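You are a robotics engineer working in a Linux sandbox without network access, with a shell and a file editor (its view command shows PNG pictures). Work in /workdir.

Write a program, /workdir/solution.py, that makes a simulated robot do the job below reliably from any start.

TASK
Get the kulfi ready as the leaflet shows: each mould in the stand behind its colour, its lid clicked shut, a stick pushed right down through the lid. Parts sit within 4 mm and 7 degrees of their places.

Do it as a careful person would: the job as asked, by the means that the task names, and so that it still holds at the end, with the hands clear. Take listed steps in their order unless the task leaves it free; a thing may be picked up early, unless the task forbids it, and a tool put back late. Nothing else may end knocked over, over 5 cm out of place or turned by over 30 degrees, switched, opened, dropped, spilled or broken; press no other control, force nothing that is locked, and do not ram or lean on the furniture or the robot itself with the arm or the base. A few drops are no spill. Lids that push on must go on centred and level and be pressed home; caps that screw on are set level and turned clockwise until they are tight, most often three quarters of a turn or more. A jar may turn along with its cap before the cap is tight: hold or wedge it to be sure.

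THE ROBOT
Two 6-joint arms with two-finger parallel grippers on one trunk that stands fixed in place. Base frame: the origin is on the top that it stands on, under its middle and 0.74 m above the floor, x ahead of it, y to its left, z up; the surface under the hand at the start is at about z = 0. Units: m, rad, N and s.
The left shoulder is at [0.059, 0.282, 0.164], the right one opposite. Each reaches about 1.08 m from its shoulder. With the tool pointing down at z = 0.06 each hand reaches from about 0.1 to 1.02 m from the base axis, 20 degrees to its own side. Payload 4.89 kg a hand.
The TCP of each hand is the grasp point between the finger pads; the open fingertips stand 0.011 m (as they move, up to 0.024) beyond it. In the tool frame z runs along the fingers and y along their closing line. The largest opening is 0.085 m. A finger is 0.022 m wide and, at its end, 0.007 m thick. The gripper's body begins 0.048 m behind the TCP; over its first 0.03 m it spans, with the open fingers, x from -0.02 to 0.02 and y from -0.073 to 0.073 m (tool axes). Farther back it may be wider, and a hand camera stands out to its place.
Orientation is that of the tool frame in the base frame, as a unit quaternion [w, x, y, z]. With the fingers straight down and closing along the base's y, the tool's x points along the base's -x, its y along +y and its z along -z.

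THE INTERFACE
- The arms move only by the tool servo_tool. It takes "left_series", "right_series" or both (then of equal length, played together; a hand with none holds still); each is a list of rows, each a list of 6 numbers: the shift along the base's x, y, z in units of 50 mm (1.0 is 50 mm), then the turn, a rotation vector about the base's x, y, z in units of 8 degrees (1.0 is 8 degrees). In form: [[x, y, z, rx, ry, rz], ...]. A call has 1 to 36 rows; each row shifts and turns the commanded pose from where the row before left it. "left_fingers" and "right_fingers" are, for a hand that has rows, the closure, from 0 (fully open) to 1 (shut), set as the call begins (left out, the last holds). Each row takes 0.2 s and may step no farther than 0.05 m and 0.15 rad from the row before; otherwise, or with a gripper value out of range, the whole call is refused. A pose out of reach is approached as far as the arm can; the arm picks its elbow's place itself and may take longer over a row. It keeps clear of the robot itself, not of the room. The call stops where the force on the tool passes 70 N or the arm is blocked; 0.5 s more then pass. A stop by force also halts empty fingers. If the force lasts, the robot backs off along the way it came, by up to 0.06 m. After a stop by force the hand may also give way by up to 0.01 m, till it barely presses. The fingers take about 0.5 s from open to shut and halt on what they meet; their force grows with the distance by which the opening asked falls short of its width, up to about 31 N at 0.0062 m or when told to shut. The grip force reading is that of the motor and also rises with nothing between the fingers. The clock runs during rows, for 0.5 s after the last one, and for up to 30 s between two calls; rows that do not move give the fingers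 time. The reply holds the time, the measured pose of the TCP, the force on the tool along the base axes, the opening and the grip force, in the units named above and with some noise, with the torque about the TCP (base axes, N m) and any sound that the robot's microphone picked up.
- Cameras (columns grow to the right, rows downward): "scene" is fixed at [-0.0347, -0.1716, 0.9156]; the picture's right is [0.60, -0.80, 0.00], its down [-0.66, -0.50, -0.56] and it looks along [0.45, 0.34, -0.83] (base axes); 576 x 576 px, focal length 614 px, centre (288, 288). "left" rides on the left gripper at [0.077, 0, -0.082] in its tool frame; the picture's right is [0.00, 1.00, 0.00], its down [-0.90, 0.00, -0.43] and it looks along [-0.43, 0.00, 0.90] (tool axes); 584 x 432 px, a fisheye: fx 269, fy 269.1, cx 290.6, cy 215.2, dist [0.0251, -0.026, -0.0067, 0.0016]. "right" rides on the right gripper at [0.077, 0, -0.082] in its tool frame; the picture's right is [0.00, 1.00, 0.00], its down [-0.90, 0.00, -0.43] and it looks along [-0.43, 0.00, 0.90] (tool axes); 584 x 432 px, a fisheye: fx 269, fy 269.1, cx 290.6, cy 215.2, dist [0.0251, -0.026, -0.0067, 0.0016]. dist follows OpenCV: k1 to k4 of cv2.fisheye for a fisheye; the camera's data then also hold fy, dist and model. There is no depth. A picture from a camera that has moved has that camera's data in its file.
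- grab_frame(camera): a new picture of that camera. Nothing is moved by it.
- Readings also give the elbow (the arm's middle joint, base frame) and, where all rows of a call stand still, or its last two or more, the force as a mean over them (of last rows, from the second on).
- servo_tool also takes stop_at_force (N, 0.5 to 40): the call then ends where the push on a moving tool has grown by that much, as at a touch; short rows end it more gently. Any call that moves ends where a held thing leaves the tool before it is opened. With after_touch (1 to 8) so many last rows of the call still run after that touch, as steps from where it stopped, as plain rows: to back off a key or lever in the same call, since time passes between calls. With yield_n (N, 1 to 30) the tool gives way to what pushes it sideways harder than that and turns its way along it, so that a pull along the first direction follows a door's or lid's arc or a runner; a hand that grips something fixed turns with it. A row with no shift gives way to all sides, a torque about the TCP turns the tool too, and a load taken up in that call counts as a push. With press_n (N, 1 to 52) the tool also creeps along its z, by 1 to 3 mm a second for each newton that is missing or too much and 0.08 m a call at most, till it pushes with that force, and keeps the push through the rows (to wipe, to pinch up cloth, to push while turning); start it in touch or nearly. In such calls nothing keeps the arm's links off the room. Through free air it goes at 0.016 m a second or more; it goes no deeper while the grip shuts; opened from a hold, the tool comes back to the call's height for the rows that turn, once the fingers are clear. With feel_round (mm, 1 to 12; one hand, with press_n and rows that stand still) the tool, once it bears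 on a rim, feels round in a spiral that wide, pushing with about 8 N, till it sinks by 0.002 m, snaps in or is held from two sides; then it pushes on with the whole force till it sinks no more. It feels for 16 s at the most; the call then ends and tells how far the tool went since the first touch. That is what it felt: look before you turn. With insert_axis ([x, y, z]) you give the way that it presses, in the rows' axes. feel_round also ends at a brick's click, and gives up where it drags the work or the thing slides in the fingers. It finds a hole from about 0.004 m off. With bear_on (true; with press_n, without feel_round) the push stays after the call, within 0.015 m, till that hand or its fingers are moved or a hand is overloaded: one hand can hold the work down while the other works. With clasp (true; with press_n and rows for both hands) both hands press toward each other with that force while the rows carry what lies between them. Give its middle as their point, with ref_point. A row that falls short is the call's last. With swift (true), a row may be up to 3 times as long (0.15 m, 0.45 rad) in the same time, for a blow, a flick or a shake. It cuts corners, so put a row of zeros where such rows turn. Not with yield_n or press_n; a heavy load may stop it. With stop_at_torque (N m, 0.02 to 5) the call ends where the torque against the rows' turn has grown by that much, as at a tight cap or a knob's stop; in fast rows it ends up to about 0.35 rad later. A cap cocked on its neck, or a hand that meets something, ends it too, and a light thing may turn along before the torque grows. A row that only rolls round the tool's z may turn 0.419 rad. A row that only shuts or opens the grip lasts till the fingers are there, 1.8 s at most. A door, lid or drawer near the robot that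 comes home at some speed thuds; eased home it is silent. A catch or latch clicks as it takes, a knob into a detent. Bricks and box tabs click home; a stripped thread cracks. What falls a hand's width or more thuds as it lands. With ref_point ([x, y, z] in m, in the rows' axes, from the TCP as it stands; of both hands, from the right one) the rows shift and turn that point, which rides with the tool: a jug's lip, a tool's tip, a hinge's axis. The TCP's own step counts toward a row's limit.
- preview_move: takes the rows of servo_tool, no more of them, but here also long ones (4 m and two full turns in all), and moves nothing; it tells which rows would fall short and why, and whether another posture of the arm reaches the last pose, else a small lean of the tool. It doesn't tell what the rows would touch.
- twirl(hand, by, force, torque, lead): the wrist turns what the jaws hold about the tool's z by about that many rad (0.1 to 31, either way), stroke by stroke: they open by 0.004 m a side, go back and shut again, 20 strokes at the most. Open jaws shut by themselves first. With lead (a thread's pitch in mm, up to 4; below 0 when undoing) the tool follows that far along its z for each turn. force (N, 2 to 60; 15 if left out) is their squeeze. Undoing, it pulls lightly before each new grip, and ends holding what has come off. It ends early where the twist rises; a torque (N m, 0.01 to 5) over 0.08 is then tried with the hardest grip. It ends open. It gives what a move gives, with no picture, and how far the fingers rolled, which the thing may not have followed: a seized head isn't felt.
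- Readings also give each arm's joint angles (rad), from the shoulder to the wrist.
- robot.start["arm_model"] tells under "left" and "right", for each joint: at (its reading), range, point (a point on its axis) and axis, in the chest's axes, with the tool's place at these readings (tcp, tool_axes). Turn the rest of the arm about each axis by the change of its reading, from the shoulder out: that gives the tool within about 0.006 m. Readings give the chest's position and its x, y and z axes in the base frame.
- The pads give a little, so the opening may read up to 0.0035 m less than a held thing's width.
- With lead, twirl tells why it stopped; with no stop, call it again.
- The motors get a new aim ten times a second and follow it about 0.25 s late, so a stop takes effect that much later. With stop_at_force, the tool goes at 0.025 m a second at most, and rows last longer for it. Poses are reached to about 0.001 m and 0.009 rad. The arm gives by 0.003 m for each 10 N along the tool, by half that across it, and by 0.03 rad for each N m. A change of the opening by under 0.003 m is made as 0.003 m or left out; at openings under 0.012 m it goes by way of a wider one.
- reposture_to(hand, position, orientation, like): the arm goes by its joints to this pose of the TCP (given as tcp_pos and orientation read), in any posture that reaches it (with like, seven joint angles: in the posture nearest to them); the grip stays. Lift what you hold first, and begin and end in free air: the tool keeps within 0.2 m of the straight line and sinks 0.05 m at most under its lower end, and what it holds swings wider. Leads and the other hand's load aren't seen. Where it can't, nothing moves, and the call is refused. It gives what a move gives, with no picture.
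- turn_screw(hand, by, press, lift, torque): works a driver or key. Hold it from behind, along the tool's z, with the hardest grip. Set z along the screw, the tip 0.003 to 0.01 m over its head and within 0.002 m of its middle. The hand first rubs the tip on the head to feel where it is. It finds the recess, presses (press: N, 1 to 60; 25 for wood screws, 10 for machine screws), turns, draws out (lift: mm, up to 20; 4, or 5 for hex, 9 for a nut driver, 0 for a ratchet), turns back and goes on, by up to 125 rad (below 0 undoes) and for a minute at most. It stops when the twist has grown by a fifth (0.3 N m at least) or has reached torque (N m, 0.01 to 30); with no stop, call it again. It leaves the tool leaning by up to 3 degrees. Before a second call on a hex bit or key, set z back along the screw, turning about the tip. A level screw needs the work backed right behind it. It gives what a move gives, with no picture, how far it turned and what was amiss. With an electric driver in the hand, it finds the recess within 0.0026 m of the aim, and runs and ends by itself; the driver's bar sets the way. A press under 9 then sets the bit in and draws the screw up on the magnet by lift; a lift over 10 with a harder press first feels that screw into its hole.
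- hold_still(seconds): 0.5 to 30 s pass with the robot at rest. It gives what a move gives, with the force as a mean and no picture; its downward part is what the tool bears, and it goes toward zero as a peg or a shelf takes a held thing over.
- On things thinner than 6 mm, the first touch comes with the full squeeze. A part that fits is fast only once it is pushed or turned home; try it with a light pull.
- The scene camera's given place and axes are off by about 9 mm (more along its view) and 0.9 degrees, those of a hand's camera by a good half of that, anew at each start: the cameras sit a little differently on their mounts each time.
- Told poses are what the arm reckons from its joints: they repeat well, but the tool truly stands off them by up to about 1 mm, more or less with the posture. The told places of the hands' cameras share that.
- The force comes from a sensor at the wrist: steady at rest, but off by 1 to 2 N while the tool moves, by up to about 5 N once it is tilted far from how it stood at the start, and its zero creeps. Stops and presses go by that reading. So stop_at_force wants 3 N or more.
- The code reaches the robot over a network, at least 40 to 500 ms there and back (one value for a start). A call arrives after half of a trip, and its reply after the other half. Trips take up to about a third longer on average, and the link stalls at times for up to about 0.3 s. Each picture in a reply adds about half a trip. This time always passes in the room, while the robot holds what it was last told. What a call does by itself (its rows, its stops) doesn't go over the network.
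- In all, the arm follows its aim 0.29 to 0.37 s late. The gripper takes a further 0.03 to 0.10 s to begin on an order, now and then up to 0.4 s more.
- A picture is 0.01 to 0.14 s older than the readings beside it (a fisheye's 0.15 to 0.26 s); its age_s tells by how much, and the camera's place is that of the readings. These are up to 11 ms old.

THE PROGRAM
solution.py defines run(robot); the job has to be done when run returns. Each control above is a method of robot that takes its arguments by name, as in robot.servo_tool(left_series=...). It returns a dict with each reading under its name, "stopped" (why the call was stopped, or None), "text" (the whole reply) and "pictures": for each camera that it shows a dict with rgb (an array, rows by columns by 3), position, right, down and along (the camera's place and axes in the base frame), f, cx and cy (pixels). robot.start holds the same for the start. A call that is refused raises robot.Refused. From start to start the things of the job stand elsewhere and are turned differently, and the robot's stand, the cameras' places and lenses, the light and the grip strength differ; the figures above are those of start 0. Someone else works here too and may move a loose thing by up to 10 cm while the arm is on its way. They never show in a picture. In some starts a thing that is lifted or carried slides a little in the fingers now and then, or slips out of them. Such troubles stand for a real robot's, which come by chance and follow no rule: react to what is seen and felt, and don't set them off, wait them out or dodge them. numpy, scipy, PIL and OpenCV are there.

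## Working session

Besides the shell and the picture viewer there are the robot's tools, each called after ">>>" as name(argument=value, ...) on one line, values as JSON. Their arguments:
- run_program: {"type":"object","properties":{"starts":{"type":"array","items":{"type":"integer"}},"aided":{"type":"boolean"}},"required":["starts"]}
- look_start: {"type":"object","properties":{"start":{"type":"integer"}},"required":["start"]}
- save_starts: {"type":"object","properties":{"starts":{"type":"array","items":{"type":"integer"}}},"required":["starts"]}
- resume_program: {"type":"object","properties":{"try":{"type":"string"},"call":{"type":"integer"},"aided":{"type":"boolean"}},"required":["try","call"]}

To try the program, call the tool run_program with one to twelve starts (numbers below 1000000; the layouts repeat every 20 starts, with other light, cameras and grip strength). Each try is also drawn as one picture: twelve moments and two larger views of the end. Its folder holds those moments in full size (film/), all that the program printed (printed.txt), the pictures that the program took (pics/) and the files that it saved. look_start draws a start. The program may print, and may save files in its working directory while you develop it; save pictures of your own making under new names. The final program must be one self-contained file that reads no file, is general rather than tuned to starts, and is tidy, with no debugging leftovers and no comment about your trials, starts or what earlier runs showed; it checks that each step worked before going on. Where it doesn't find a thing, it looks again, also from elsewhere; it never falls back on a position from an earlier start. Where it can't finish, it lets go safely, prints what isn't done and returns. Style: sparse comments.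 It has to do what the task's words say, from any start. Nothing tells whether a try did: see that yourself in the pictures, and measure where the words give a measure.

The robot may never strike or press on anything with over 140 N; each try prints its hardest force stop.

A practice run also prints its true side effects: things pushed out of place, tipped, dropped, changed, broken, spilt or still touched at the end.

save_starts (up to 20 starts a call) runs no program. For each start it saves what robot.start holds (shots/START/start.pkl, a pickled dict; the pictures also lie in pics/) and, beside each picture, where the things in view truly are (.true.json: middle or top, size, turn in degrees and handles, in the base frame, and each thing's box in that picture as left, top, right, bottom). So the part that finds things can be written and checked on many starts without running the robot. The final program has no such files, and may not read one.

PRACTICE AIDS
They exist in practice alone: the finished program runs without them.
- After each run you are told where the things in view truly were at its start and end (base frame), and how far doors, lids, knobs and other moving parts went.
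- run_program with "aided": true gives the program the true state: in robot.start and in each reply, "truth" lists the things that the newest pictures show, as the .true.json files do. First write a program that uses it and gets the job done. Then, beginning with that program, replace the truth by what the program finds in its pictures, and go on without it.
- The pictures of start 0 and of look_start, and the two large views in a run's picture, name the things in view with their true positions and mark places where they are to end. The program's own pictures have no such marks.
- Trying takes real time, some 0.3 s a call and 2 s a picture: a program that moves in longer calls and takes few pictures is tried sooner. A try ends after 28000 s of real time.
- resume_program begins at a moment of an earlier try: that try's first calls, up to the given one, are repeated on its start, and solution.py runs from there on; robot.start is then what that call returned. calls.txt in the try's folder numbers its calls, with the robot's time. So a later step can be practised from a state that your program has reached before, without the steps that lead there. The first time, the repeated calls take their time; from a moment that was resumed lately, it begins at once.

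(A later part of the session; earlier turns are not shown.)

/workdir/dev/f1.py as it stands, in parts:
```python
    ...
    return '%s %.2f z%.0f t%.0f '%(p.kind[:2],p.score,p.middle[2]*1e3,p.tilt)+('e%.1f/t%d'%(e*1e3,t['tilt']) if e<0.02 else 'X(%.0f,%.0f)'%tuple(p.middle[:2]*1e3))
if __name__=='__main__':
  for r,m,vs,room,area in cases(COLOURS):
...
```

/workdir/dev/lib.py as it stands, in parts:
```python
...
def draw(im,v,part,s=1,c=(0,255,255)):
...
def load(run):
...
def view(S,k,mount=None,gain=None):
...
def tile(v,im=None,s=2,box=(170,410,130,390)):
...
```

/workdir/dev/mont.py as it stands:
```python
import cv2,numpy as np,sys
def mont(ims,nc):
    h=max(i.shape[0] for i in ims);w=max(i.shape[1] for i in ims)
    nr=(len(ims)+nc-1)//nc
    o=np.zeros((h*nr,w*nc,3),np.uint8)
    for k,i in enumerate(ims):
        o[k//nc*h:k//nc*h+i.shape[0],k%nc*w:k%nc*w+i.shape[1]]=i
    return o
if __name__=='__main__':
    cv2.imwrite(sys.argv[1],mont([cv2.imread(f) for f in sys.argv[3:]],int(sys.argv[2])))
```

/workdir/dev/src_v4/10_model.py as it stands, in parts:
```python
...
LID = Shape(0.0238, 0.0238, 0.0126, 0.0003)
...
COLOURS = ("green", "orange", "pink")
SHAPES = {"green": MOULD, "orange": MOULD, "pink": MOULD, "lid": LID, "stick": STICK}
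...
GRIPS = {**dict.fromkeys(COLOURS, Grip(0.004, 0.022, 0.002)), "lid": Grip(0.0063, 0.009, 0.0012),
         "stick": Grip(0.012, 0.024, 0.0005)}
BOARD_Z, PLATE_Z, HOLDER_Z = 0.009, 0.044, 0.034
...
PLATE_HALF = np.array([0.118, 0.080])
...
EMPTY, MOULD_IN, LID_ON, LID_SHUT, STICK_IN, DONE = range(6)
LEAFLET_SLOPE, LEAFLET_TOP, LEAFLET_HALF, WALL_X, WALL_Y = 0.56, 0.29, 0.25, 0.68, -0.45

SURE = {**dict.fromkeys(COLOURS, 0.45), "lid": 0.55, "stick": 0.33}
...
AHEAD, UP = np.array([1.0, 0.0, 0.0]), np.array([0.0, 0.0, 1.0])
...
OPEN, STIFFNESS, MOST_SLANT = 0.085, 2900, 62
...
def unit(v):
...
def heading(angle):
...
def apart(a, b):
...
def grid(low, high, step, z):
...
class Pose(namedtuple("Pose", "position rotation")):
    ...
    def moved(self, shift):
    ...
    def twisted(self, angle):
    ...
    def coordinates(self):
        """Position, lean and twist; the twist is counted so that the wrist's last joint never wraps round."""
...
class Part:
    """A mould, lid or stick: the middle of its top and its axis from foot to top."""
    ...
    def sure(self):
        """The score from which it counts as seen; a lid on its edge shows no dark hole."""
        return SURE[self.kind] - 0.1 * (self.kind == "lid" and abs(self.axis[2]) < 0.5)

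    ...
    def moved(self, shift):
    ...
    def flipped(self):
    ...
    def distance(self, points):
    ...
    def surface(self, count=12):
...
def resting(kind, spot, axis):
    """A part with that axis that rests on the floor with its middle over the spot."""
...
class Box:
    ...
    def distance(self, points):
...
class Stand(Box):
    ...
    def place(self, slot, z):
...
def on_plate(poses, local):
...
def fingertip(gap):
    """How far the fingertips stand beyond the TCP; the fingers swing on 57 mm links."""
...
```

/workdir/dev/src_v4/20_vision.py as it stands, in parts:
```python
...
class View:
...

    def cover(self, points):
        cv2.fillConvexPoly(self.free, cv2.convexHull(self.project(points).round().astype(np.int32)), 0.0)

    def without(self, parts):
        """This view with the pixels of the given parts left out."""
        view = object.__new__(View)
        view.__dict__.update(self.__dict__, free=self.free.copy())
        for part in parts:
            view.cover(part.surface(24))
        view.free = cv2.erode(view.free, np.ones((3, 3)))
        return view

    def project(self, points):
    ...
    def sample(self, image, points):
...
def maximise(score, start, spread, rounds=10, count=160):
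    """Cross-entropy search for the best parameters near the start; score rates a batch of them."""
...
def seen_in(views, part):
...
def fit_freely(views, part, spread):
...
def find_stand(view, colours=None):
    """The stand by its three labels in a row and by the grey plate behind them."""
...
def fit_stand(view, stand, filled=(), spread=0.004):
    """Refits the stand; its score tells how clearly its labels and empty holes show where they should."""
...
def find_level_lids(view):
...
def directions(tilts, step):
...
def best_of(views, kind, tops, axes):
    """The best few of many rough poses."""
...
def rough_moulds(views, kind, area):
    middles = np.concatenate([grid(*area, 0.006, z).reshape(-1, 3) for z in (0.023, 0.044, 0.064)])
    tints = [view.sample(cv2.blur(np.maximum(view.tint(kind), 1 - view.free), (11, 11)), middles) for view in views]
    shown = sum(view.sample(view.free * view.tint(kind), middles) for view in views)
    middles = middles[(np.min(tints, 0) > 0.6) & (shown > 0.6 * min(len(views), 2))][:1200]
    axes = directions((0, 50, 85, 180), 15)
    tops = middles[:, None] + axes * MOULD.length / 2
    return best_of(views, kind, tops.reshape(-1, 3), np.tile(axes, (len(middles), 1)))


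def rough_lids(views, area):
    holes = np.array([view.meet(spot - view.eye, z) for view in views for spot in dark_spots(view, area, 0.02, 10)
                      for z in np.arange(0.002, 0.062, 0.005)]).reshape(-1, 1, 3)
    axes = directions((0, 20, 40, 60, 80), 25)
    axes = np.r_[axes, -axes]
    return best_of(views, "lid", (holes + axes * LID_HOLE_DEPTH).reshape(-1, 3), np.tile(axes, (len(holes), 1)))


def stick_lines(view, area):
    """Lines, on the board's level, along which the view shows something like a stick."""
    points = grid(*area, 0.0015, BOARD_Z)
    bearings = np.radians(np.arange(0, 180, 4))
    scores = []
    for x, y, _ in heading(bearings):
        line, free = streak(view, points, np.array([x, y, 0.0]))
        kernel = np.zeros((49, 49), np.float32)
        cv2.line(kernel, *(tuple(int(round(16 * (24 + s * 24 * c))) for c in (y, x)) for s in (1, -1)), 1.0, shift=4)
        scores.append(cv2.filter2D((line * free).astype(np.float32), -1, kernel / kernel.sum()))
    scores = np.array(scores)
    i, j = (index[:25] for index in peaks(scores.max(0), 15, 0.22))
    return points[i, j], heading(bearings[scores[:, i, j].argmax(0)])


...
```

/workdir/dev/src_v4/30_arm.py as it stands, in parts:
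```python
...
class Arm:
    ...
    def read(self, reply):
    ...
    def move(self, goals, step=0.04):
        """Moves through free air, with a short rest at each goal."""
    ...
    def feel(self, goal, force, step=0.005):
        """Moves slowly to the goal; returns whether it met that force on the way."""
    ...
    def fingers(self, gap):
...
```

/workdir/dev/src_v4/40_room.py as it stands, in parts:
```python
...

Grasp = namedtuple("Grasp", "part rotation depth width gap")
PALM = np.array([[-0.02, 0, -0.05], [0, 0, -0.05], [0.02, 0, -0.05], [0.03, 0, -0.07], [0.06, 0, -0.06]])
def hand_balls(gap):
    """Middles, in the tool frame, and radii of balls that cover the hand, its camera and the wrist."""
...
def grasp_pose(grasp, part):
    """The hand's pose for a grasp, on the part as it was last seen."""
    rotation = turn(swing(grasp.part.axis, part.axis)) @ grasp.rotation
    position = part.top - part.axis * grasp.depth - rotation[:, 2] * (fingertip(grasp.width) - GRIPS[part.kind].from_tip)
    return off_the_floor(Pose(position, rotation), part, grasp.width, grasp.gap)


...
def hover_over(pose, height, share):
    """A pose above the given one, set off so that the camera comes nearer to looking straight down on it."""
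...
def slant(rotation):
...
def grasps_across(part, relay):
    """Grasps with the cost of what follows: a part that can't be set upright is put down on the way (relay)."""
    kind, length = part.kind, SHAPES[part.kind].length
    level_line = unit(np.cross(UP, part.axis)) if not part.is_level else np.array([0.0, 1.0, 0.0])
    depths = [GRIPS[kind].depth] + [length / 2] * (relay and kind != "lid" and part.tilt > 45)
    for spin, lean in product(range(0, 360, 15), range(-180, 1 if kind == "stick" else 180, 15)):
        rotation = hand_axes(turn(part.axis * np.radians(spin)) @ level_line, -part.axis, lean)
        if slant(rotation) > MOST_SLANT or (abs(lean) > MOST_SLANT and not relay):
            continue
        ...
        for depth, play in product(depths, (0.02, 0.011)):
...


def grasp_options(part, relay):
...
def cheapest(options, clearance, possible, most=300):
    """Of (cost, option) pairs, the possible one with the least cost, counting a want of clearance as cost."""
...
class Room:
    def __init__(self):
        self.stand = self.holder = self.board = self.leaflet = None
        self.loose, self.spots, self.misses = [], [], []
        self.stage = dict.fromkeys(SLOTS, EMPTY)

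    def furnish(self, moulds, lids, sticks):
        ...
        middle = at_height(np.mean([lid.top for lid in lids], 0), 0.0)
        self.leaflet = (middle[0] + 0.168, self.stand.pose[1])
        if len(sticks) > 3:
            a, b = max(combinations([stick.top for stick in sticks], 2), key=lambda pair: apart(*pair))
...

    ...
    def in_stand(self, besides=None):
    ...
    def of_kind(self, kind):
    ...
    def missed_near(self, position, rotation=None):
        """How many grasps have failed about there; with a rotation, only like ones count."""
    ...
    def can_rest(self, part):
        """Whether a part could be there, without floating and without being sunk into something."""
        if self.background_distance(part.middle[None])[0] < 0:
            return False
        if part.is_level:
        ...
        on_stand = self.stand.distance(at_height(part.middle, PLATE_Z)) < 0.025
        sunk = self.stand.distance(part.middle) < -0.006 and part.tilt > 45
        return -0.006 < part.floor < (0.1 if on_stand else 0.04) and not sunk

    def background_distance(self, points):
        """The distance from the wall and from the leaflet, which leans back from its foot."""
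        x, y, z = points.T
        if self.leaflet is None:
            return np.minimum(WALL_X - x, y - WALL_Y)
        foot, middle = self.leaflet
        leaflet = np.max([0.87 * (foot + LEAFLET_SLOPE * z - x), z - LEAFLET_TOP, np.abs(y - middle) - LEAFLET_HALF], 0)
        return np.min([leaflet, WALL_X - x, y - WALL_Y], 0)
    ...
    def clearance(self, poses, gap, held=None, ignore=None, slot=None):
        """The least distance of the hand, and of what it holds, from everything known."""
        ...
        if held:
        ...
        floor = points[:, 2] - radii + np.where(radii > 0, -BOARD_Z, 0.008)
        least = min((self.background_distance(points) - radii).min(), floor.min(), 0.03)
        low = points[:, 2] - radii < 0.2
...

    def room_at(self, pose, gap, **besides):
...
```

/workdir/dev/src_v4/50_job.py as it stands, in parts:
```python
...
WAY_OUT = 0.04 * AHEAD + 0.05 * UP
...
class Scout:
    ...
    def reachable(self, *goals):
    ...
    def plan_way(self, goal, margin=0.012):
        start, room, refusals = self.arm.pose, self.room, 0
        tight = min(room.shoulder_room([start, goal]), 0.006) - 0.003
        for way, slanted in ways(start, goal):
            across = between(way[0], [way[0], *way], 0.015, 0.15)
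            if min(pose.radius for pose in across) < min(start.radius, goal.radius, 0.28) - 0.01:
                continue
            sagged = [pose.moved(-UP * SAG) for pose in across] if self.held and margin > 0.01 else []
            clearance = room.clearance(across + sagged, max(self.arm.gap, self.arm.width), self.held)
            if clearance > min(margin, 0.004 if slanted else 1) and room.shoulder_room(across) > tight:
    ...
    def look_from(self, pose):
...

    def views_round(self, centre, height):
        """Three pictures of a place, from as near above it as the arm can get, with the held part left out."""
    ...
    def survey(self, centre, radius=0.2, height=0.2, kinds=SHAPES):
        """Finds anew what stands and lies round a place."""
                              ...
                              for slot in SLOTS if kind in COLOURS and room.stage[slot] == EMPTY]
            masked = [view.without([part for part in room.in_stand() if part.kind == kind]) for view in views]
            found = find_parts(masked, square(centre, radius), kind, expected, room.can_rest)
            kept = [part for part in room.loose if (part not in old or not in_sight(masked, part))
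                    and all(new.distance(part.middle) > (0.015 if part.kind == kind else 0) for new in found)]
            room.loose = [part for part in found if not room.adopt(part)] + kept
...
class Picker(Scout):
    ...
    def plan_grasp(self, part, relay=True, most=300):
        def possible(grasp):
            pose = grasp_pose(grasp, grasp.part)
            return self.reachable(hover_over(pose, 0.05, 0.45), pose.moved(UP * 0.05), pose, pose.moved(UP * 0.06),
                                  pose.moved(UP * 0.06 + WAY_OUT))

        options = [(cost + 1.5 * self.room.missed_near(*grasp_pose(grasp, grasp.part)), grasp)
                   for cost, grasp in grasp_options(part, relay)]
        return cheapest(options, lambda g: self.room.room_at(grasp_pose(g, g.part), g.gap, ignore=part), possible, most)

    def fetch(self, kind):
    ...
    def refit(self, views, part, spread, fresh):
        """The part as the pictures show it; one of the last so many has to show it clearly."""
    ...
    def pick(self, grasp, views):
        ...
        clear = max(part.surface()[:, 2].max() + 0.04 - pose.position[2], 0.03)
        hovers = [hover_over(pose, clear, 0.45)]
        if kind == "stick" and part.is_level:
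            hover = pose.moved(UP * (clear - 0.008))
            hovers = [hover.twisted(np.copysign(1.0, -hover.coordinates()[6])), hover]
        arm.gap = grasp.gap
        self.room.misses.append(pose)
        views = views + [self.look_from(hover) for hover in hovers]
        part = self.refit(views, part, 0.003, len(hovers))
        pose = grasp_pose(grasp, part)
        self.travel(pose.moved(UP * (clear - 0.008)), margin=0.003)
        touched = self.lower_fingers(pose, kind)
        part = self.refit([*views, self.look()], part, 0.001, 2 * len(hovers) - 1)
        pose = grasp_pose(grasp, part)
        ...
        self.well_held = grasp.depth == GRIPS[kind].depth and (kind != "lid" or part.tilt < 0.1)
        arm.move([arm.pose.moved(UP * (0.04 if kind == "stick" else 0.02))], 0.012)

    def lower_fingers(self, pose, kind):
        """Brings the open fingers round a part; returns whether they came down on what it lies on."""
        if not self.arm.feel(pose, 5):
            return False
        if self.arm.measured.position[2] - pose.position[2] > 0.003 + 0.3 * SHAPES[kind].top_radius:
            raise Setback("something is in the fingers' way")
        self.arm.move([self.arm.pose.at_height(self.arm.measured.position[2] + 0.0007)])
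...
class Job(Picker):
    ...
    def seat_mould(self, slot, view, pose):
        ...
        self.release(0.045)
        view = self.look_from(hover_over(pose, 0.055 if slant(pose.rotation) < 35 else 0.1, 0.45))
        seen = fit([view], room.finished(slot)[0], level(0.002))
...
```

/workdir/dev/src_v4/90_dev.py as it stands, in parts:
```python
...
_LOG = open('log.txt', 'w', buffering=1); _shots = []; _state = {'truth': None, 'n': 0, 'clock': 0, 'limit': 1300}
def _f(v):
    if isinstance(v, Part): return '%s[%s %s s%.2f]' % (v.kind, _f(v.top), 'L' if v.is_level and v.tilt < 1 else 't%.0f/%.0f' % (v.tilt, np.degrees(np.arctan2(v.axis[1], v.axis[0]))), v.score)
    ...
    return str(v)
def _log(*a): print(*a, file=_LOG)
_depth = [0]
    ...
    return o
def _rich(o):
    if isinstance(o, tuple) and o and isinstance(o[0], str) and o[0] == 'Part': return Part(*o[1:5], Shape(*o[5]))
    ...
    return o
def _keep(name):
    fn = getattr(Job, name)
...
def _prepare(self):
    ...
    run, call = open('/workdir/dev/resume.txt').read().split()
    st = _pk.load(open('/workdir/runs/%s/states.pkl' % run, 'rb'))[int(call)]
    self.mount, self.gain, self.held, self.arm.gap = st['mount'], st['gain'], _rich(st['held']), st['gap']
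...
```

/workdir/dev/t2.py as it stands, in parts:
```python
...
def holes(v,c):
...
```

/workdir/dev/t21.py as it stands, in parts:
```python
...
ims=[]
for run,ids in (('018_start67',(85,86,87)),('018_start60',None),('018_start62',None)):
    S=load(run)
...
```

View /workdir/dev/m1.png

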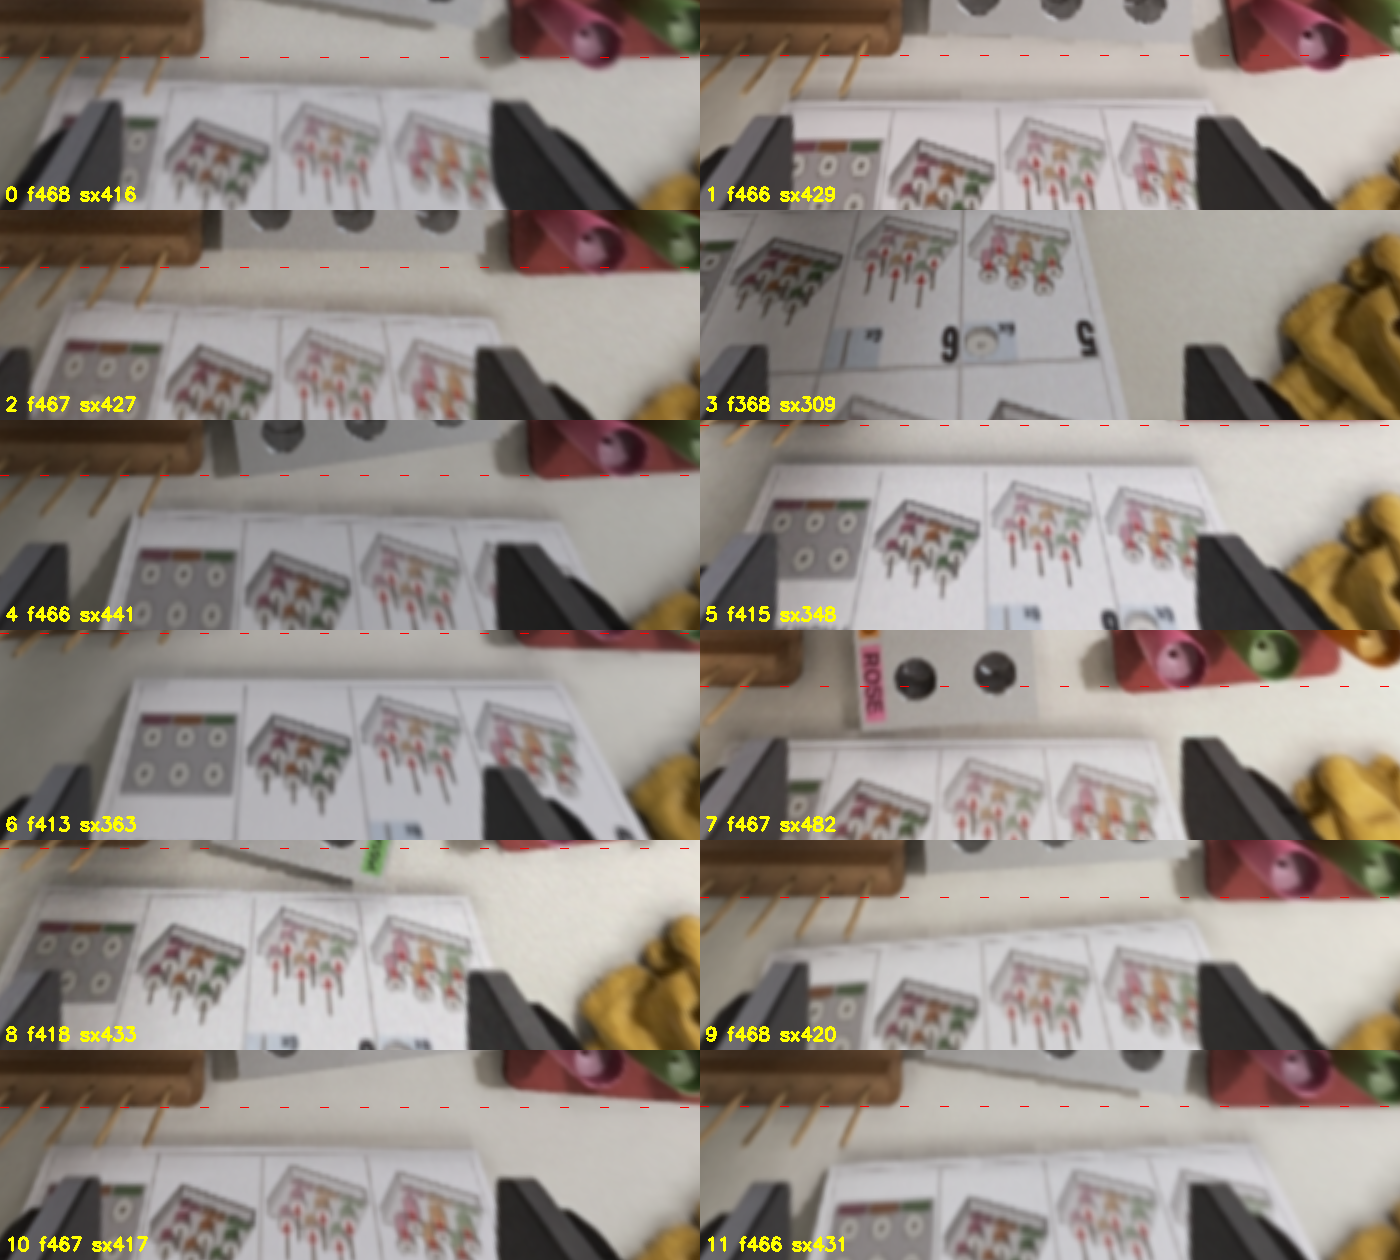

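```bash
cd /workdir && cat > dev/t23.py <<'E'
from lib import *
def find_leaflet(views, guess, middle, slope=None):
    across, up, _ = grid((-0.15, 0.03), (0.15, 0.16), 0.004, 0.0).reshape(-1, 3).T
    greys = [np.log(view.rgb.mean(-1) + 0.03) for view in views]
    prints = [(cv2.GaussianBlur(grey, (0, 0), 1.5) - cv2.GaussianBlur(grey, (0, 0), 8)) * cv2.erode(view.free, np.ones((15, 15))) for view, grey in zip(views, greys)]
    def agreement(x):
        sl = x[:, 2:3] if x.shape[1] > 2 else slope
        points = np.stack(np.broadcast_arrays(x[:, :1] + x[:, 1:2] * across + sl * up, middle + across, up), -1)
        samples = [unit(view.sample(image, points)) for view, image in zip(views, prints)]
        return np.mean([(a * b).sum(1) for a, b in combinations(samples, 2)], 0)
    slope = 0.56
    trials = grid((guess - 0.05, -0.12), (guess + 0.05, 0.13), 0.003, 0).reshape(-1, 3)[::8, :2]
    trials = np.array(list(product(guess + np.arange(-0.05, 0.05, 0.003), np.arange(-0.12, 0.13, 0.03))))
    s = agreement(trials); x = trials[s.argmax()]
    x3 = maximise(agreement, [*x, slope], [0.003, 0.02, 0.03], 6, 64)
    return x, s.max(), np.sort(s)[-30], x3, agreement(x3[None])[0]
seen=set()
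for p in sorted(glob.glob('runs/0*/shots.pkl'))[::-1]:
    run=p.split('/')[1]; k=int(run.split('start')[1])%20
    if k in seen or int(run[:3])<9 or int(run[:3]) in (17,11,8): continue
    S=load(run); V=[view(S,i) for i in range(7)]
    lids=find_level_lids(V[0]); st=fit_stand(V[0],find_stand(V[0])); seen.add(k)
    g=np.mean([l.top for l in lids],0)[0]+0.21
    t=time.time()
    for ids in ((0,1),(0,1,5)):
        x,s,s2,x3,s3=find_leaflet([V[i] for i in ids],g,st.pose[1])
        print(k,ids,'g%.0f'%(g*1e3),'%.0f %.2f s%.2f (%.2f)'%(x[0]*1e3,x[1],s,s2),'| %.1f %.3f %.3f s%.2f'%(x3[0]*1e3,x3[1],x3[2],s3),end='   ')
    print('%.1fs'%(time.time()-t))
E
python3 dev/t23.py
```

```text
7 (0, 1) g509 459 0.06 s0.16 (0.12) | 427.0 0.175 0.542 s0.36   7 (0, 1, 5) g509 513 -0.03 s0.31 (0.29) | 511.8 -0.023 0.575 s0.31   0.7s
5 (0, 1) g457 443 -0.09 s0.23 (0.20) | 434.5 -0.077 0.679 s0.24   5 (0, 1, 5) g457 443 -0.06 s0.33 (0.28) | 443.4 -0.054 0.599 s0.33   0.6s
2 (0, 1) g509 498 0.00 s0.20 (0.18) | 484.6 -0.015 0.789 s0.21   2 (0, 1, 5) g509 501 0.00 s0.29 (0.25) | 496.2 -0.024 0.619 s0.29   0.6s
0 (0, 1) g510 553 0.03 s0.34 (0.31) | 568.9 0.168 0.600 s0.36   0 (0, 1, 5) g510 496 0.06 s0.47 (0.43) | 492.2 0.037 0.556 s0.47   0.5s
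14 (0, 1) g509 504 -0.03 s0.49 (0.46) | 507.7 -0.024 0.472 s0.50   14 (0, 1, 5) g509 501 0.03 s0.56 (0.53) | 498.2 0.024 0.618 s0.57   0.5s
12 (0, 1) g458 477 0.12 s0.19 (0.15) | 480.5 0.141 0.525 s0.20   12 (0, 1, 5) g458 477 0.12 s0.32 (0.27) | 484.1 0.119 0.397 s0.34   0.5s
3 (0, 1) g410 390 0.12 s0.10 (0.06) | 380.8 0.254 0.627 s0.16   3 (0, 1, 5) g410 387 -0.09 s0.14 (0.11) | 387.6 -0.096 0.520 s0.14   0.5s
1 (0, 1) g508 494 -0.06 s0.29 (0.25) | 487.5 -0.059 0.666 s0.29   1 (0, 1, 5) g508 506 0.03 s0.42 (0.39) | 506.3 0.024 0.560 s0.42   0.5s
10 (0, 1) g509 495 -0.03 s0.36 (0.32) | 496.2 -0.033 0.560 s0.37   10 (0, 1, 5) g509 501 0.00 s0.48 (0.44) | 504.9 -0.005 0.493 s0.48   0.5s
8 (0, 1) g460 410 0.12 s0.26 (0.14) | 399.4 0.279 0.563 s0.33   8 (0, 1, 5) g460 446 -0.06 s0.20 (0.17) | 442.5 -0.071 0.597 s0.20   0.5s
19 (0, 1) g460 446 0.03 s0.29 (0.24) | 440.8 0.029 0.652 s0.29   19 (0, 1, 5) g460 449 0.03 s0.36 (0.30) | 451.6 0.019 0.504 s0.36   0.6s
17 (0, 1) g507 472 0.12 s0.34 (0.28) | 472.0 0.131 0.546 s0.34   17 (0, 1, 5) g507 487 -0.03 s0.24 (0.17) | 487.6 -0.019 0.538 s0.25   0.7s
13 (0, 1) g501 451 -0.12 s0.23 (0.17) | 435.4 0.006 0.529 s0.27   13 (0, 1, 5) g501 511 -0.06 s0.19 (0.16) | 510.7 -0.056 0.573 s0.19   0.7s
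6 (0, 1) g455 450 -0.09 s0.25 (0.21) | 446.2 -0.098 0.621 s0.26   6 (0, 1, 5) g455 447 0.00 s0.32 (0.30) | 441.9 -0.006 0.684 s0.33   0.6s
4 (0, 1) g508 491 -0.09 s0.36 (0.34) | 489.9 -0.095 0.592 s0.36   4 (0, 1, 5) g508 503 0.09 s0.49 (0.46) | 498.9 0.090 0.606 s0.50   0.5s
9 (0, 1) g510 487 -0.12 s0.40 (0.37) | 482.8 -0.135 0.570 s0.40   9 (0, 1, 5) g510 496 -0.06 s0.51 (0.48) | 503.6 -0.059 0.419 s0.51   0.5s
16 (0, 1) g509 510 -0.09 s0.38 (0.36) | 518.5 -0.081 0.334 s0.39   16 (0, 1, 5) g509 510 0.00 s0.51 (0.47) | 511.2 0.009 0.546 s0.51   0.5s
11 (0, 1) g508 527 0.03 s0.32 (0.30) | 534.9 0.059 0.468 s0.32   11 (0, 1, 5) g508 515 0.06 s0.47 (0.44) | 516.4 0.050 0.506 s0.47   0.6s
```

```bash
cd /workdir && cat > dev/t23.py <<'E'
from lib import *
def find_leaflet(views, guess, middle, slope=0.56):
    across, up, _ = grid((-0.16, 0.01), (0.16, 0.15), 0.004, 0.0).reshape(-1, 3).T
    greys = [np.log(view.rgb.mean(-1) + 0.03) for view in views]
    prints = [np.clip(cv2.GaussianBlur(grey, (0, 0), 1.5) - cv2.GaussianBlur(grey, (0, 0), 6), -0.1, 0.1) * cv2.erode(view.free, np.ones((15, 15))) for view, grey in zip(views, greys)]
    def agreement(x):
        sl = x[:, 2:3] if x.shape[1] > 2 else slope
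        points = np.stack(np.broadcast_arrays(x[:, :1] + x[:, 1:2] * across + sl * up, middle + across, up), -1)
        samples = [unit(view.sample(image, points)) for view, image in zip(views, prints)]
        return np.mean([(a * b).sum(1) for a, b in combinations(samples, 2)], 0)
    trials = np.array(list(product(guess + np.arange(-0.05, 0.05, 0.003), np.arange(-0.12, 0.13, 0.02))))
    s = agreement(trials); x = trials[s.argmax()]
    x3 = maximise(agreement, [*x, slope], [0.003, 0.02, 0.03], 6, 64)
    return x, s.max(), np.sort(s)[-30], x3, agreement(x3[None])[0]
for p in sorted(glob.glob('runs/01[568]*/shots.pkl'))[::-1]:
    run=p.split('/')[1]; k=int(run.split('start')[1])%20
    S=load(run); v=view(S,0)
    lids=find_level_lids(v); st=fit_stand(v,find_stand(v))
    g=np.mean([l.top for l in lids],0)[0]+0.21
    trip=[i for i in range(7,len(S)-2) if all(np.linalg.norm(S[i]['tcp']-S[i+j]['tcp'])<0.06 for j in (1,2)) and S[i]['tcp'][2]>0.19 and abs(S[i]['R'][0,0]-S[i+1]['R'][0,0])>0.5 and abs(S[i+2]['R'][0,0]-S[i+1]['R'][0,0])>0.5 and S[i+2]['call']-S[i]['call']<12]
    for i in trip[::max(len(trip)//3,1)][:4]:
        x,s,s2,x3,s3=find_leaflet([view(S,i+j) for j in range(3)],g,st.pose[1])
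        print(k,i,(S[i]['tcp']*1e3).round(),'g%.0f'%(g*1e3),'%.0f %.2f s%.2f (%.2f)'%(x[0]*1e3,x[1],s,s2),'| %.1f %.3f %.3f s%.2f'%(x3[0]*1e3,x3[1],x3[2],s3))
E
python3 dev/t23.py
```

```text
7 13 [377. 340. 200.] g509 498 0.10 s0.20 (0.18) | 499.9 0.082 0.555 s0.20
7 94 [486.  98. 200.] g509 513 0.00 s0.51 (0.36) | 507.8 0.017 0.640 s0.52
7 151 [286.  61. 199.] g509 513 0.00 s0.22 (0.19) | 509.6 -0.006 0.616 s0.23
7 235 [408. 148. 200.] g509 513 0.00 s0.42 (0.34) | 513.8 -0.006 0.563 s0.43
5 13 [343. 349. 200.] g457 452 -0.02 s0.25 (0.22) | 451.7 0.012 0.527 s0.26
5 97 [ 320. -280.  200.] g457 410 0.12 s0.07 (0.04) | 417.5 0.158 0.480 s0.07
5 163 [ 320. -280.  200.] g457 410 0.12 s0.07 (0.03) | 415.8 0.140 0.412 s0.07
5 229 [ 320. -279.  200.] g457 410 0.12 s0.06 (0.03) | 428.3 0.240 0.564 s0.07
2 13 [374. 426. 200.] g509 498 0.12 s0.20 (0.18) | 499.6 0.089 0.584 s0.20
2 101 [ 520. -220.  200.] g509 459 -0.12 s0.00 (0.00) | 458.0 -0.137 0.571 s0.00
2 134 [319. 450. 200.] g509 459 -0.12 s0.14 (0.12) | 464.1 -0.144 0.529 s0.15
2 205 [270. 255. 200.] g509 507 0.04 s0.19 (0.17) | 510.5 0.052 0.477 s0.19
0 13 [361. 432. 200.] g510 481 0.12 s0.12 (0.10) | 472.2 0.156 0.602 s0.12
0 102 [312. 175. 200.] g510 490 0.04 s0.52 (0.47) | 490.5 0.040 0.565 s0.53
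0 150 [140.  50. 200.] g510 460 -0.12 s0.17 (0.16) | 434.1 -0.236 0.695 s0.18
0 252 [393. -94. 200.] g510 496 -0.12 s0.04 (0.03) | 474.4 -0.246 0.553 s0.05
7 85 [359.  93. 240.] g509 513 0.00 s0.45 (0.39) | 500.6 0.004 0.718 s0.48
14 22 [320. 274. 200.] g509 504 0.02 s0.34 (0.27) | 504.6 0.033 0.531 s0.35
14 99 [336. 196. 239.] g509 501 0.04 s0.49 (0.42) | 500.8 0.034 0.578 s0.50
12 85 [255. 201. 240.] g458 456 -0.04 s0.32 (0.28) | 457.6 -0.032 0.541 s0.32
3 25 [335. 248. 200.] g410 390 -0.04 s0.41 (0.32) | 388.7 -0.069 0.594 s0.42
3 93 [222. 163. 239.] g410 387 -0.12 s0.31 (0.28) | 373.9 -0.056 0.773 s0.35
1 13 [336. 297. 200.] g508 503 0.00 s0.29 (0.23) | 501.8 0.002 0.561 s0.29
1 93 [343. 205. 240.] g508 503 -0.02 s0.41 (0.34) | 504.1 -0.009 0.553 s0.41
10 85 [322. 200. 240.] g509 501 0.00 s0.37 (0.32) | 494.1 0.049 0.636 s0.39
3 25 [324. 300. 200.] g409 392 -0.08 s0.24 (0.21) | 391.2 -0.108 0.541 s0.25
3 93 [222. 162. 240.] g409 392 -0.02 s0.39 (0.35) | 380.5 -0.016 0.685 s0.44
1 8 [335. 392. 200.] g510 517 -0.12 s0.68 (0.59) | 515.4 -0.133 0.605 s0.69
1 82 [ 428. -115.  201.] g510 472 0.12 s0.26 (0.05) | 512.0 0.373 0.387 s0.32
1 88 [444. -65. 200.] g510 490 -0.10 s0.22 (0.16) | 486.4 -0.049 0.717 s0.23
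1 94 [ 428. -115.  200.] g510 550 -0.08 s0.09 (0.07) | 561.9 -0.077 0.377 s0.13
```

```bash
cd /workdir && python3 - <<'E'
import re
def sub(f, a, b, n=1):
    s=open(f).read(); assert s.count(a)==n, (f, a, s.count(a)); open(f,'w').write(s.replace(a,b))
M,V,R,J='src/10_model.py','src/20_vision.py','src/40_room.py','src/50_job.py'
sub(M,'''LEAFLET_SLOPE, LEAFLET_TOP, LEAFLET_HALF, WALL_X, WALL_Y = 0.56, 0.29, 0.25, 0.68, -0.45''',
'''LEAFLET_SLOPE, LEAFLET_TOP, LEAFLET_HALF, LEAFLET_DOUBT = 0.56, 0.29, 0.25, 0.06
WALL_X, WALL_Y = 0.68, -0.45''')
sub(M,'''a lid on its edge shows no dark hole."""
        return SURE[self.kind] - 0.1 * (self.kind == "lid" and abs(self.axis[2]) < 0.5)''',
'''only an upright lid shows a really dark hole."""
        return SURE[self.kind] - 0.1 * (self.kind == "lid" and self.axis[2] < 0.5)''')
sub(V,'''    def cover(self, points):
        cv2.fillConvexPoly(self.free, cv2.convexHull(self.project(points).round().astype(np.int32)), 0.0)''',
'''    def cover(self, points):
        if ((points - self.eye) @ self.axes[:, 2]).max() > 0:
            cv2.fillConvexPoly(self.free, cv2.convexHull(self.project(points).round().astype(np.int32)), 0.0)''')
sub(V,'''for z in (0.023, 0.044, 0.064)])''','''for z in (0.023, 0.044, 0.064, 0.104)])''')
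sub(V,'''np.arange(0.002, 0.062, 0.005)''','''np.arange(0.002, 0.1, 0.005)''')
sub(V,'''def stick_lines(view, area):''','''def lids_on_edge(views, stand):
    """Lids that stand on the plate, where the moulds may hide their holes."""
    spots = on_plate(stand.pose[None], grid(-PLATE_HALF, PLATE_HALF, 0.005, 0.0).reshape(-1, 3))[0]
    axes = directions((90,), 15)
    tops = spots[:, None] + UP * LID.top_radius + axes * LID.length / 2
    return best_of(views, "lid", tops.reshape(-1, 3), np.tile(axes, (len(spots), 1)))[:4]


def stick_lines(view, area):''')
sub(R,'''Grasp = namedtuple("Grasp", "part rotation depth width gap")''',
'''Grasp = namedtuple("Grasp", "part rotation depth width gap shift", defaults=[np.zeros(3)])
SHIFTS = np.array(list(product((0, 0.004, -0.004, 0.008, -0.008), (0, 0.0035, -0.0035), (0, -0.004))))[1:]''')
sub(R,'''    position = part.top - part.axis * grasp.depth - rotation[:, 2] * (fingertip(grasp.width) - GRIPS[part.kind].from_tip)
''','''    pads = UP * (fingertip(grasp.width) - GRIPS[part.kind].from_tip)
    position = part.top - part.axis * grasp.depth + rotation @ (grasp.shift - pads)
''')
sub(R,'''[length / 2] * (relay and kind != "lid" and part.tilt > 45)''','''[0.3 * length, 0.5 * length] * (relay and kind != "lid" and part.tilt > 45)''')
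sub(R,'''        self.leaflet = (middle[0] + 0.168, self.stand.pose[1])''','''        self.leaflet = (middle[0] + 0.168, self.stand.pose[1])
        self.leaflet_gives = 0.0''')
sub(R,'''        self.leaflet_gives = 0.0
''','')
sub(R,'''        if self.background_distance(part.middle[None])[0] < 0:
            return False''','''        if self.background_distance(part.middle[None], LEAFLET_DOUBT)[0] < 0:
            return False''')
sub(R,'''        sunk = self.stand.distance(part.middle) < -0.006 and part.tilt > 45
        return -0.006 < part.floor < (0.1 if on_stand else 0.04) and not sunk

    def background_distance(self, points):
        """The distance from the wall and from the leaflet, which leans back from its foot."""
        x, y, z = points.T
        if self.leaflet is None:
            return np.minimum(WALL_X - x, y - WALL_Y)
        foot, middle = self.leaflet
''','''        nested = part.kind in COLOURS and part.tilt < 20
        sunk = self.stand.distance(part.middle) < -0.006 and part.tilt > 45
        return -0.006 < part.floor < (0.1 if on_stand or nested else 0.04) and not sunk

    def make_way_for(self, part):
        """The leaflet is taken to stand as near as it might; a part that lies there shows it to be farther back."""
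        x, _, z = part.surface().T
        if self.background_distance(part.surface()).min() < 0.01:
            self.leaflet_back = max(self.leaflet_back, (x - LEAFLET_SLOPE * z).max() + 0.012 - self.leaflet[0])

    def background_distance(self, points, back):
        """The distance from the wall and from the leaflet, which leans back from its foot."""
        x, y, z = points.T
        if self.leaflet is None:
            return np.minimum(WALL_X - x, y - WALL_Y)
        foot, middle = self.leaflet[0] + back, self.leaflet[1]
''')
sub(R,'''        if self.background_distance(part.surface()).min() < 0.01:
            self.leaflet_back = max(self.leaflet_back, (x - LEAFLET_SLOPE * z).max() + 0.012 - self.leaflet[0])
''','''        near = self.background_distance(part.surface(), 0.0).min() < 0.01
        self.leaflet_back = np.clip((x - LEAFLET_SLOPE * z).max() + 0.012 - self.leaflet[0], 0, LEAFLET_DOUBT) * near
''')
sub(R,'''(self.background_distance(points) - radii).min()''','''(self.background_distance(points, self.leaflet_back) - radii).min()''')
sub(R,'''        self.loose, self.spots, self.misses = [], [], []
''','''        self.loose, self.spots, self.misses, self.leaflet_back = [], [], [], 0.0
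''')
sub(J,'''        start, room, refusals = self.arm.pose, self.room, 0
        tight''','''        start, room, refusals = self.arm.pose, self.room, 0
        gap = max(self.arm.gap, self.arm.width)
        if room.clearance([goal], gap, self.held) < 0:
            return None
        tight''')
sub(J,'''room.clearance(across + sagged, max(self.arm.gap, self.arm.width), self.held)''','''room.clearance(across + sagged, gap, self.held)''')
sub(J,'''    def views_round(self, centre, height):''','''    def look_down_at(self, pose, height, share=0.45):
        """A picture from over a pose, higher up and less set off where the hand needs the room."""
        hovers = [hover_over(pose, height + lift, part * share) for lift in (0, 0.025, 0.05, 0.1) for part in (1, 0.5)]
        clear = (hover for hover in hovers if self.room.room_at(hover, self.arm.gap) > 0.005)
        return self.look_from(next(clear, pose.moved(UP * height)))

    def views_round(self, centre, height):''')
sub(J,'''            masked = [view.without([part for part in room.in_stand() if part.kind == kind]) for view in views]
''','''            masked = [view.without([part for part in room.in_stand() if part.kind == kind]) for view in views]
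            if kind == "lid" and len(room.of_kind(kind)) - len(old) < count and apart(centre, room.stand.middle) < 0.2:
                expected += lids_on_edge(masked, room.stand)
''')
sub(J,'''            if kind == "lid" and len(room.of_kind(kind)) - len(old) < count and apart(centre, room.stand.middle) < 0.2:
''','''            if kind == "lid" and apart(centre, room.stand.middle) < radius:
''')
sub(J,'''        def possible(grasp):
            pose = grasp_pose(grasp, grasp.part)
            return self.reachable(hover_over(pose, 0.05, 0.45), pose.moved(UP * 0.05), pose, pose.moved(UP * 0.06),
                                  pose.moved(UP * 0.06 + WAY_OUT))

        options = [(cost + 1.5 * self.room.missed_near(*grasp_pose(grasp, grasp.part)), grasp)
                   for cost, grasp in grasp_options(part, relay)]
        return cheapest(options, lambda g: self.room.room_at(grasp_pose(g, g.part), g.gap, ignore=part), possible, most)
''','''        def room_for(grasp):
            return self.room.room_at(grasp_pose(grasp, grasp.part), grasp.gap, ignore=part)

        def possible(grasp):
            pose = grasp_pose(grasp, grasp.part)
            way_down = [pose.moved(UP * z) for z in (0.01, 0.02, 0.03, 0.04)]
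            return self.room.clearance(way_down, grasp.gap, ignore=part) > 0 and self.reachable(
                hover_over(pose, 0.05, 0.45), pose.moved(UP * 0.05), pose, pose.moved(UP * 0.06), pose.moved(UP * 0.06 + WAY_OUT))

        options = [(cost + 1.5 * self.room.missed_near(*grasp_pose(grasp, grasp.part)), grasp)
                   for cost, grasp in grasp_options(part, relay)]
        off_centre = ((cost + 150 * np.abs(shift).sum(), grasp._replace(shift=shift))
                      for cost, grasp in options if most > 10 and room_for(grasp) > -0.009 for shift in SHIFTS)
        return cheapest(options, room_for, possible, most) or cheapest(off_centre, room_for, possible, most)
''')
sub(J,'''        for part in parts:
            if grasp := self.plan_grasp(part):''','''        for part in parts:
            self.room.make_way_for(part)
            if grasp := self.plan_grasp(part):''')
sub(J,'''        hovers = [hover_over(pose, clear, 0.45)]
        if kind == "stick" and part.is_level:
            hover = pose.moved(UP * (clear - 0.008))
            hovers = [hover.twisted(np.copysign(1.0, -hover.coordinates()[6])), hover]
        arm.gap = grasp.gap
        self.room.misses.append(pose)
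        views = views + [self.look_from(hover) for hover in hovers]
        part = self.refit(views, part, 0.003, len(hovers))
''','''        hovers = [(pose, clear)]
        if kind == "stick" and part.is_level:
            hovers = [(pose.twisted(angle), clear - 0.008, 0.0) for angle in (np.copysign(1.0, -pose.coordinates()[6]), 0)]
        arm.gap = grasp.gap
        self.room.misses.append(pose)
        views = views + [self.look_down_at(*hover) for hover in hovers]
        part = self.refit(views, part, 0.003, len(hovers))
''')
sub(J,'''        touched = self.lower_fingers(pose, kind)''','''        touched = self.lower_fingers(pose, part)''')
sub(J,'''            self.lower_fingers(pose, kind)
        arm.fingers(0.0)''','''            self.lower_fingers(pose, part)
        arm.fingers(0.0)''')
sub(J,'''        arm.move([arm.pose.moved(UP * (0.04 if kind == "stick" else 0.02))], 0.012)

    def lower_fingers(self, pose, kind):
        """Brings the open fingers round a part; returns whether they came down on what it lies on."""
        if not self.arm.feel(pose, 5):
            return False
        if self.arm.measured.position[2] - pose.position[2] > 0.003 + 0.3 * SHAPES[kind].top_radius:
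''','''        self.lift_off()

    def lift_off(self):
        """Lifts the held part; a lid goes a little aside first where it would catch under a rim."""
        arm, kind = self.arm, self.held.kind
        steps = [np.zeros(3), *0.005 * heading(np.arange(8 * (kind == "lid")) * np.pi / 4)]
        step = max(steps, key=lambda step: min(0.002, self.room.clearance(
            [arm.pose.moved(step + UP * z) for z in (0.01, 0.025, 0.04)], arm.width, self.held)))
        heights = (0.002,) * bool(step.any()) + (0.04 if kind == "stick" else 0.02,)
        arm.move([arm.pose.moved(step + UP * z) for z in heights], 0.012)

    def lower_fingers(self, pose, part):
        """Brings the open fingers round a part; returns whether they came down on what it lies on."""
        thin = part.kind == "stick" and abs(part.axis[2]) < 0.3
        if not self.arm.feel(pose.moved(-UP * 0.005 * thin), 5):
            return False
        if self.arm.measured.position[2] - pose.position[2] > 0.003 + 0.3 * part.shape.top_radius:
''')
sub(J,'''        view = self.look_from(hover_over(pose, 0.055 if slant(pose.rotation) < 35 else 0.1, 0.45))''',
'''        view = self.look_down_at(pose, 0.055 if slant(pose.rotation) < 35 else 0.1)''')
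E
./build.sh && cat > dev/t24.py <<'E'
from lib import *
import os
src=open('src/90_dev.py').read()
exec(src[src.index('def _f(v)'):src.index('def _log')]); exec(src[src.index('def _rich'):src.index('def _keep')])
class FakeArm:
    def __init__(s,pose): s.pose=s.measured=pose; s.gap=s.width=OPEN
    def can_follow(s,*a): return True
def job(run,ids):
    S=load(run); st=pickle.load(open('runs/%s/states.pkl'%run,'rb')); c=max(k for k in st if k<=S[ids[0]]['call'])
    j=Job.__new__(Job); j.room=Room(); vars(j.room).update(_rich(st[c]['room'])); j.held=None
    V=[view(S,k) for k in ids]; j.arm=FakeArm(V[1].pose); j.views_round=lambda *a:V
    return j,V,c
def test(run,ids,kinds,radius=0.2):
    j,V,c=job(run,ids); t=time.time()
    j.survey(V[1].pose.position,radius,kinds=kinds); print(run,ids,'call',c,'%.1fs'%(time.time()-t))
    for p in j.room.loose:
        if p.kind in kinds and (not p.is_level or p.tilt>1 or p.kind!='stick'):
            t=time.time(); j.room.make_way_for(p); g=j.plan_grasp(p); print('   ',_f(p),_f(g),g and g.shift*1e3,'back %.0f'%(j.room.leaflet_back*1e3),'%.1fs'%(time.time()-t))
    return j,V
if __name__=='__main__':
    test('018_start67',(82,83,84),['lid'])
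    test('018_start67',(85,86,87),['lid'],0.09)
    test('018_start60',(60,61,62),['lid'])
    test('018_start60',(69,70,71),['lid'])
    test('018_start62',(80,81,82),['lid'])
E
python3 dev/t24.py; grep -n "LOOK" runs/018_start60/log.txt | sed -n '59,66p' | cut -c1-80;  grep -n "LOOK" runs/018_start65/log.txt | awk -F: '$1>117 && $1<480' | cut -c1-170 | grep -v "held [a-z]" | grep " 20[0-9].[0-9])\| 19[0-9].[0-9])" | cut -c1-70
```

```text
1858 solution.py
018_start67 (82, 83, 84) call 450 10.5s
    lid[(502.3 97.7 10.4) t158/-16 s0.64] G[P[(501.7 99.5 28.4) lean-5,8 tw-2] lean150 d6 gap68] [0. 0. 0.] back 59 0.2s
018_start67 (85, 86, 87) call 459 7.6s
    lid[(501.7 97.6 12.2) t158/-18 s0.65] G[P[(501.3 99.4 30.3) lean-5,9 tw-4] lean150 d6 gap68] [0. 0. 0.] back 57 0.3s
018_start60 (60, 61, 62) call 366 9.3s
    lid[(259.9 -140.6 22.0) L s0.72] G[P[(259.9 -140.6 31.9) lean0,-0 tw-0] lean0 d6 gap68] [0. 0. 0.] back 0 0.2s
    lid[(311.7 174.3 48.0) t172/0 s0.54] G[P[(308.0 170.4 72.0) lean0,-8 tw75] lean180 d6 gap68] [4. 0. 0.] back 0 6.7s
018_start60 (69, 70, 71) call 406 9.1s
    lid[(312.7 174.9 44.0) t180/0 s0.51] None None back 0 7.2s
018_start62 (80, 81, 82) call 459 5.5s
416:    LOOK V58 P[(389.0 -67.4 61.3) lean0,-0 tw-0] held None bamboo stick [0.4
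420:    LOOK V59 P[(354.5 -68.5 31.8) lean0,-0 tw0] held None bamboo stick [0.42
437:    LOOK V60 P[(328.5 152.1 199.8) lean0,-0 tw90] held None mould lid [0.29,
439:    LOOK V61 P[(328.3 152.1 199.4) lean-0,-0 tw0] held None mould lid [0.29,
441:    LOOK V62 P[(328.4 151.9 199.8) lean-0,0 tw-90] held None mould lid [0.29
460:    LOOK V63 P[(294.6 -140.1 62.3) lean-0,0 tw-0] held None mould lid [0.259
464:    LOOK V64 P[(259.6 -140.9 31.8) lean0,0 tw-0] held None mould lid [0.259,
470:    LOOK V65 P[(399.4 139.1 129.7) lean0,-0 tw15] held lid[(-0.2 0.0 10.0) t
379:    LOOK V36 P[(321.2 200.0 200.1) lean-0,0 tw90] held None orange
381:    LOOK V37 P[(319.3 199.5 200.1) lean-0,-0 tw-0] held None orang
383:    LOOK V38 P[(319.1 199.9 199.8) lean-0,0 tw-90] held None orang
399:    LOOK V39 P[(319.0 449.9 200.0) lean-1,0 tw-90] held None orang
401:    LOOK V40 P[(319.1 449.9 199.8) lean-0,-0 tw-0] held None orang
403:    LOOK V41 P[(319.1 449.8 200.2) lean0,0 tw90] held None orange 
411:    LOOK V42 P[(139.2 49.9 200.4) lean0,0 tw90] held None pink mou
413:    LOOK V43 P[(139.2 50.4 199.5) lean0,-0 tw-0] held None pink mo
415:    LOOK V44 P[(139.1 50.5 199.7) lean-0,0 tw-90] held None pink m
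423:    LOOK V45 P[(319.5 -49.5 199.8) lean-0,0 tw-90] held None bambo
425:    LOOK V46 P[(319.6 -50.0 200.0) lean0,-0 tw0] held None bamboo 
427:    LOOK V47 P[(319.7 -50.2 200.7) lean0,0 tw90] held None bamboo 
435:    LOOK V48 P[(519.9 549.8 200.3) lean0,0 tw90] held None orange 
437:    LOOK V49 P[(519.9 549.7 200.0) lean-0,-0 tw0] held None orange
439:    LOOK V50 P[(519.9 549.6 199.8) lean-0,0 tw-90] held None orang
461:    LOOK V52 P[(342.0 423.1 200.0) lean0,-0 tw90] held None orange
463:    LOOK V53 P[(342.1 423.0 199.6) lean0,-0 tw-0] held None orange
465:    LOOK V54 P[(342.1 422.9 200.2) lean-0,0 tw-90] held None orang
475:    LOOK V55 P[(320.2 450.0 200.6) lean-0,0 tw-90] held None orang
477:    LOOK V56 P[(320.2 449.9 200.3) lean-0,-0 tw-0] held None orang
479:    LOOK V57 P[(319.9 450.2 199.8) lean0,0 tw90] held None orange 
```

```bash
cd /workdir && cat > dev/t25.py <<'E'
from t24 import *
j,V,c=job('018_start62',(80,81,82))
print(_f(j.room.stand), j.room.stage, V[1].pose.position)
M=[v.without([p for p in j.room.in_stand() if p.kind=='lid']) for v in V]
L=lids_on_edge(M,j.room.stand); print(_f(L))
a,b=j.room.stand.place(('pink',0),PLATE_Z),j.room.stand.place(('pink',1),PLATE_Z)
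g=resting('lid',(a+b)/2+np.array([0,0.01,0]),unit(a-b))
for W in (M,V):
  for p in (g,g.flipped()):
    f=fit_freely(W,p,0.003); print(_f(f),[round(seen_in([v],f),2) for v in W], j.room.can_rest(f))
ims=[]
for v in M:
    im=bgr(v,2); im[cv2.resize(v.free,None,fx=2,fy=2)<0.5]//=2; draw(im,v,f,2); ims.append(tile(v,im,2,(130,450,60,370)))
cv2.imwrite('dev/m1.png',mont(ims,3))
j,V,c=job('018_start60',(69,70,71))
p=Part('lid',[.3127,.1749,.044],-UP); print(j.room.stage)
res=[]
for cost,g in grasp_options(p,True):
    if slant(g.rotation)<1:
        for s in [np.zeros(3),*SHIFTS]:
            g2=g._replace(shift=s); pose=grasp_pose(g2,p); res.append((j.room.clearance([pose],g.gap,ignore=p),pose,s,g.gap))
res.sort(key=lambda r:-r[0])
for r in res[:4]: print('%.1f'%(r[0]*1e3),_f(r[1]),r[2]*1e3,r[3])
pose,gap=res[0][1],res[0][3]; pts,rad=hand_balls(gap); W=pose.position+pts@pose.rotation.T
for t in (j.room.stand,*j.room.in_stand()):
    d=t.distance(W)-rad
    if d.min()<0.004: print(_f(t),d.min()*1e3,pts[d.argmin()]*1e3)
print(_f(j.room.stand))
E
cd dev && cd .. && PYTHONPATH=dev python3 dev/t25.py
```

```text
Traceback (most recent call last):
  File "/workdir/dev/t25.py", line 1, in <module>
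    from t24 import *
  File "/workdir/dev/t24.py", line 1, in <module>
    from lib import *
  File "/workdir/dev/lib.py", line 3, in <module>
    from mont import mont
  File "/workdir/dev/mont.py", line 1, in <module>
    import cv2,numpy as np,sys
ModuleNotFoundError: No module named 'cv2'
```

```bash
cd /workdir && python3 dev/t25.py
```

```text
Traceback (most recent call last):
  File "/workdir/dev/t25.py", line 3, in <module>
    print(_f(j.room.stand), j.room.stage, V[1].pose.position)
          ^^
NameError: name '_f' is not defined. Did you mean: 'f'?
```

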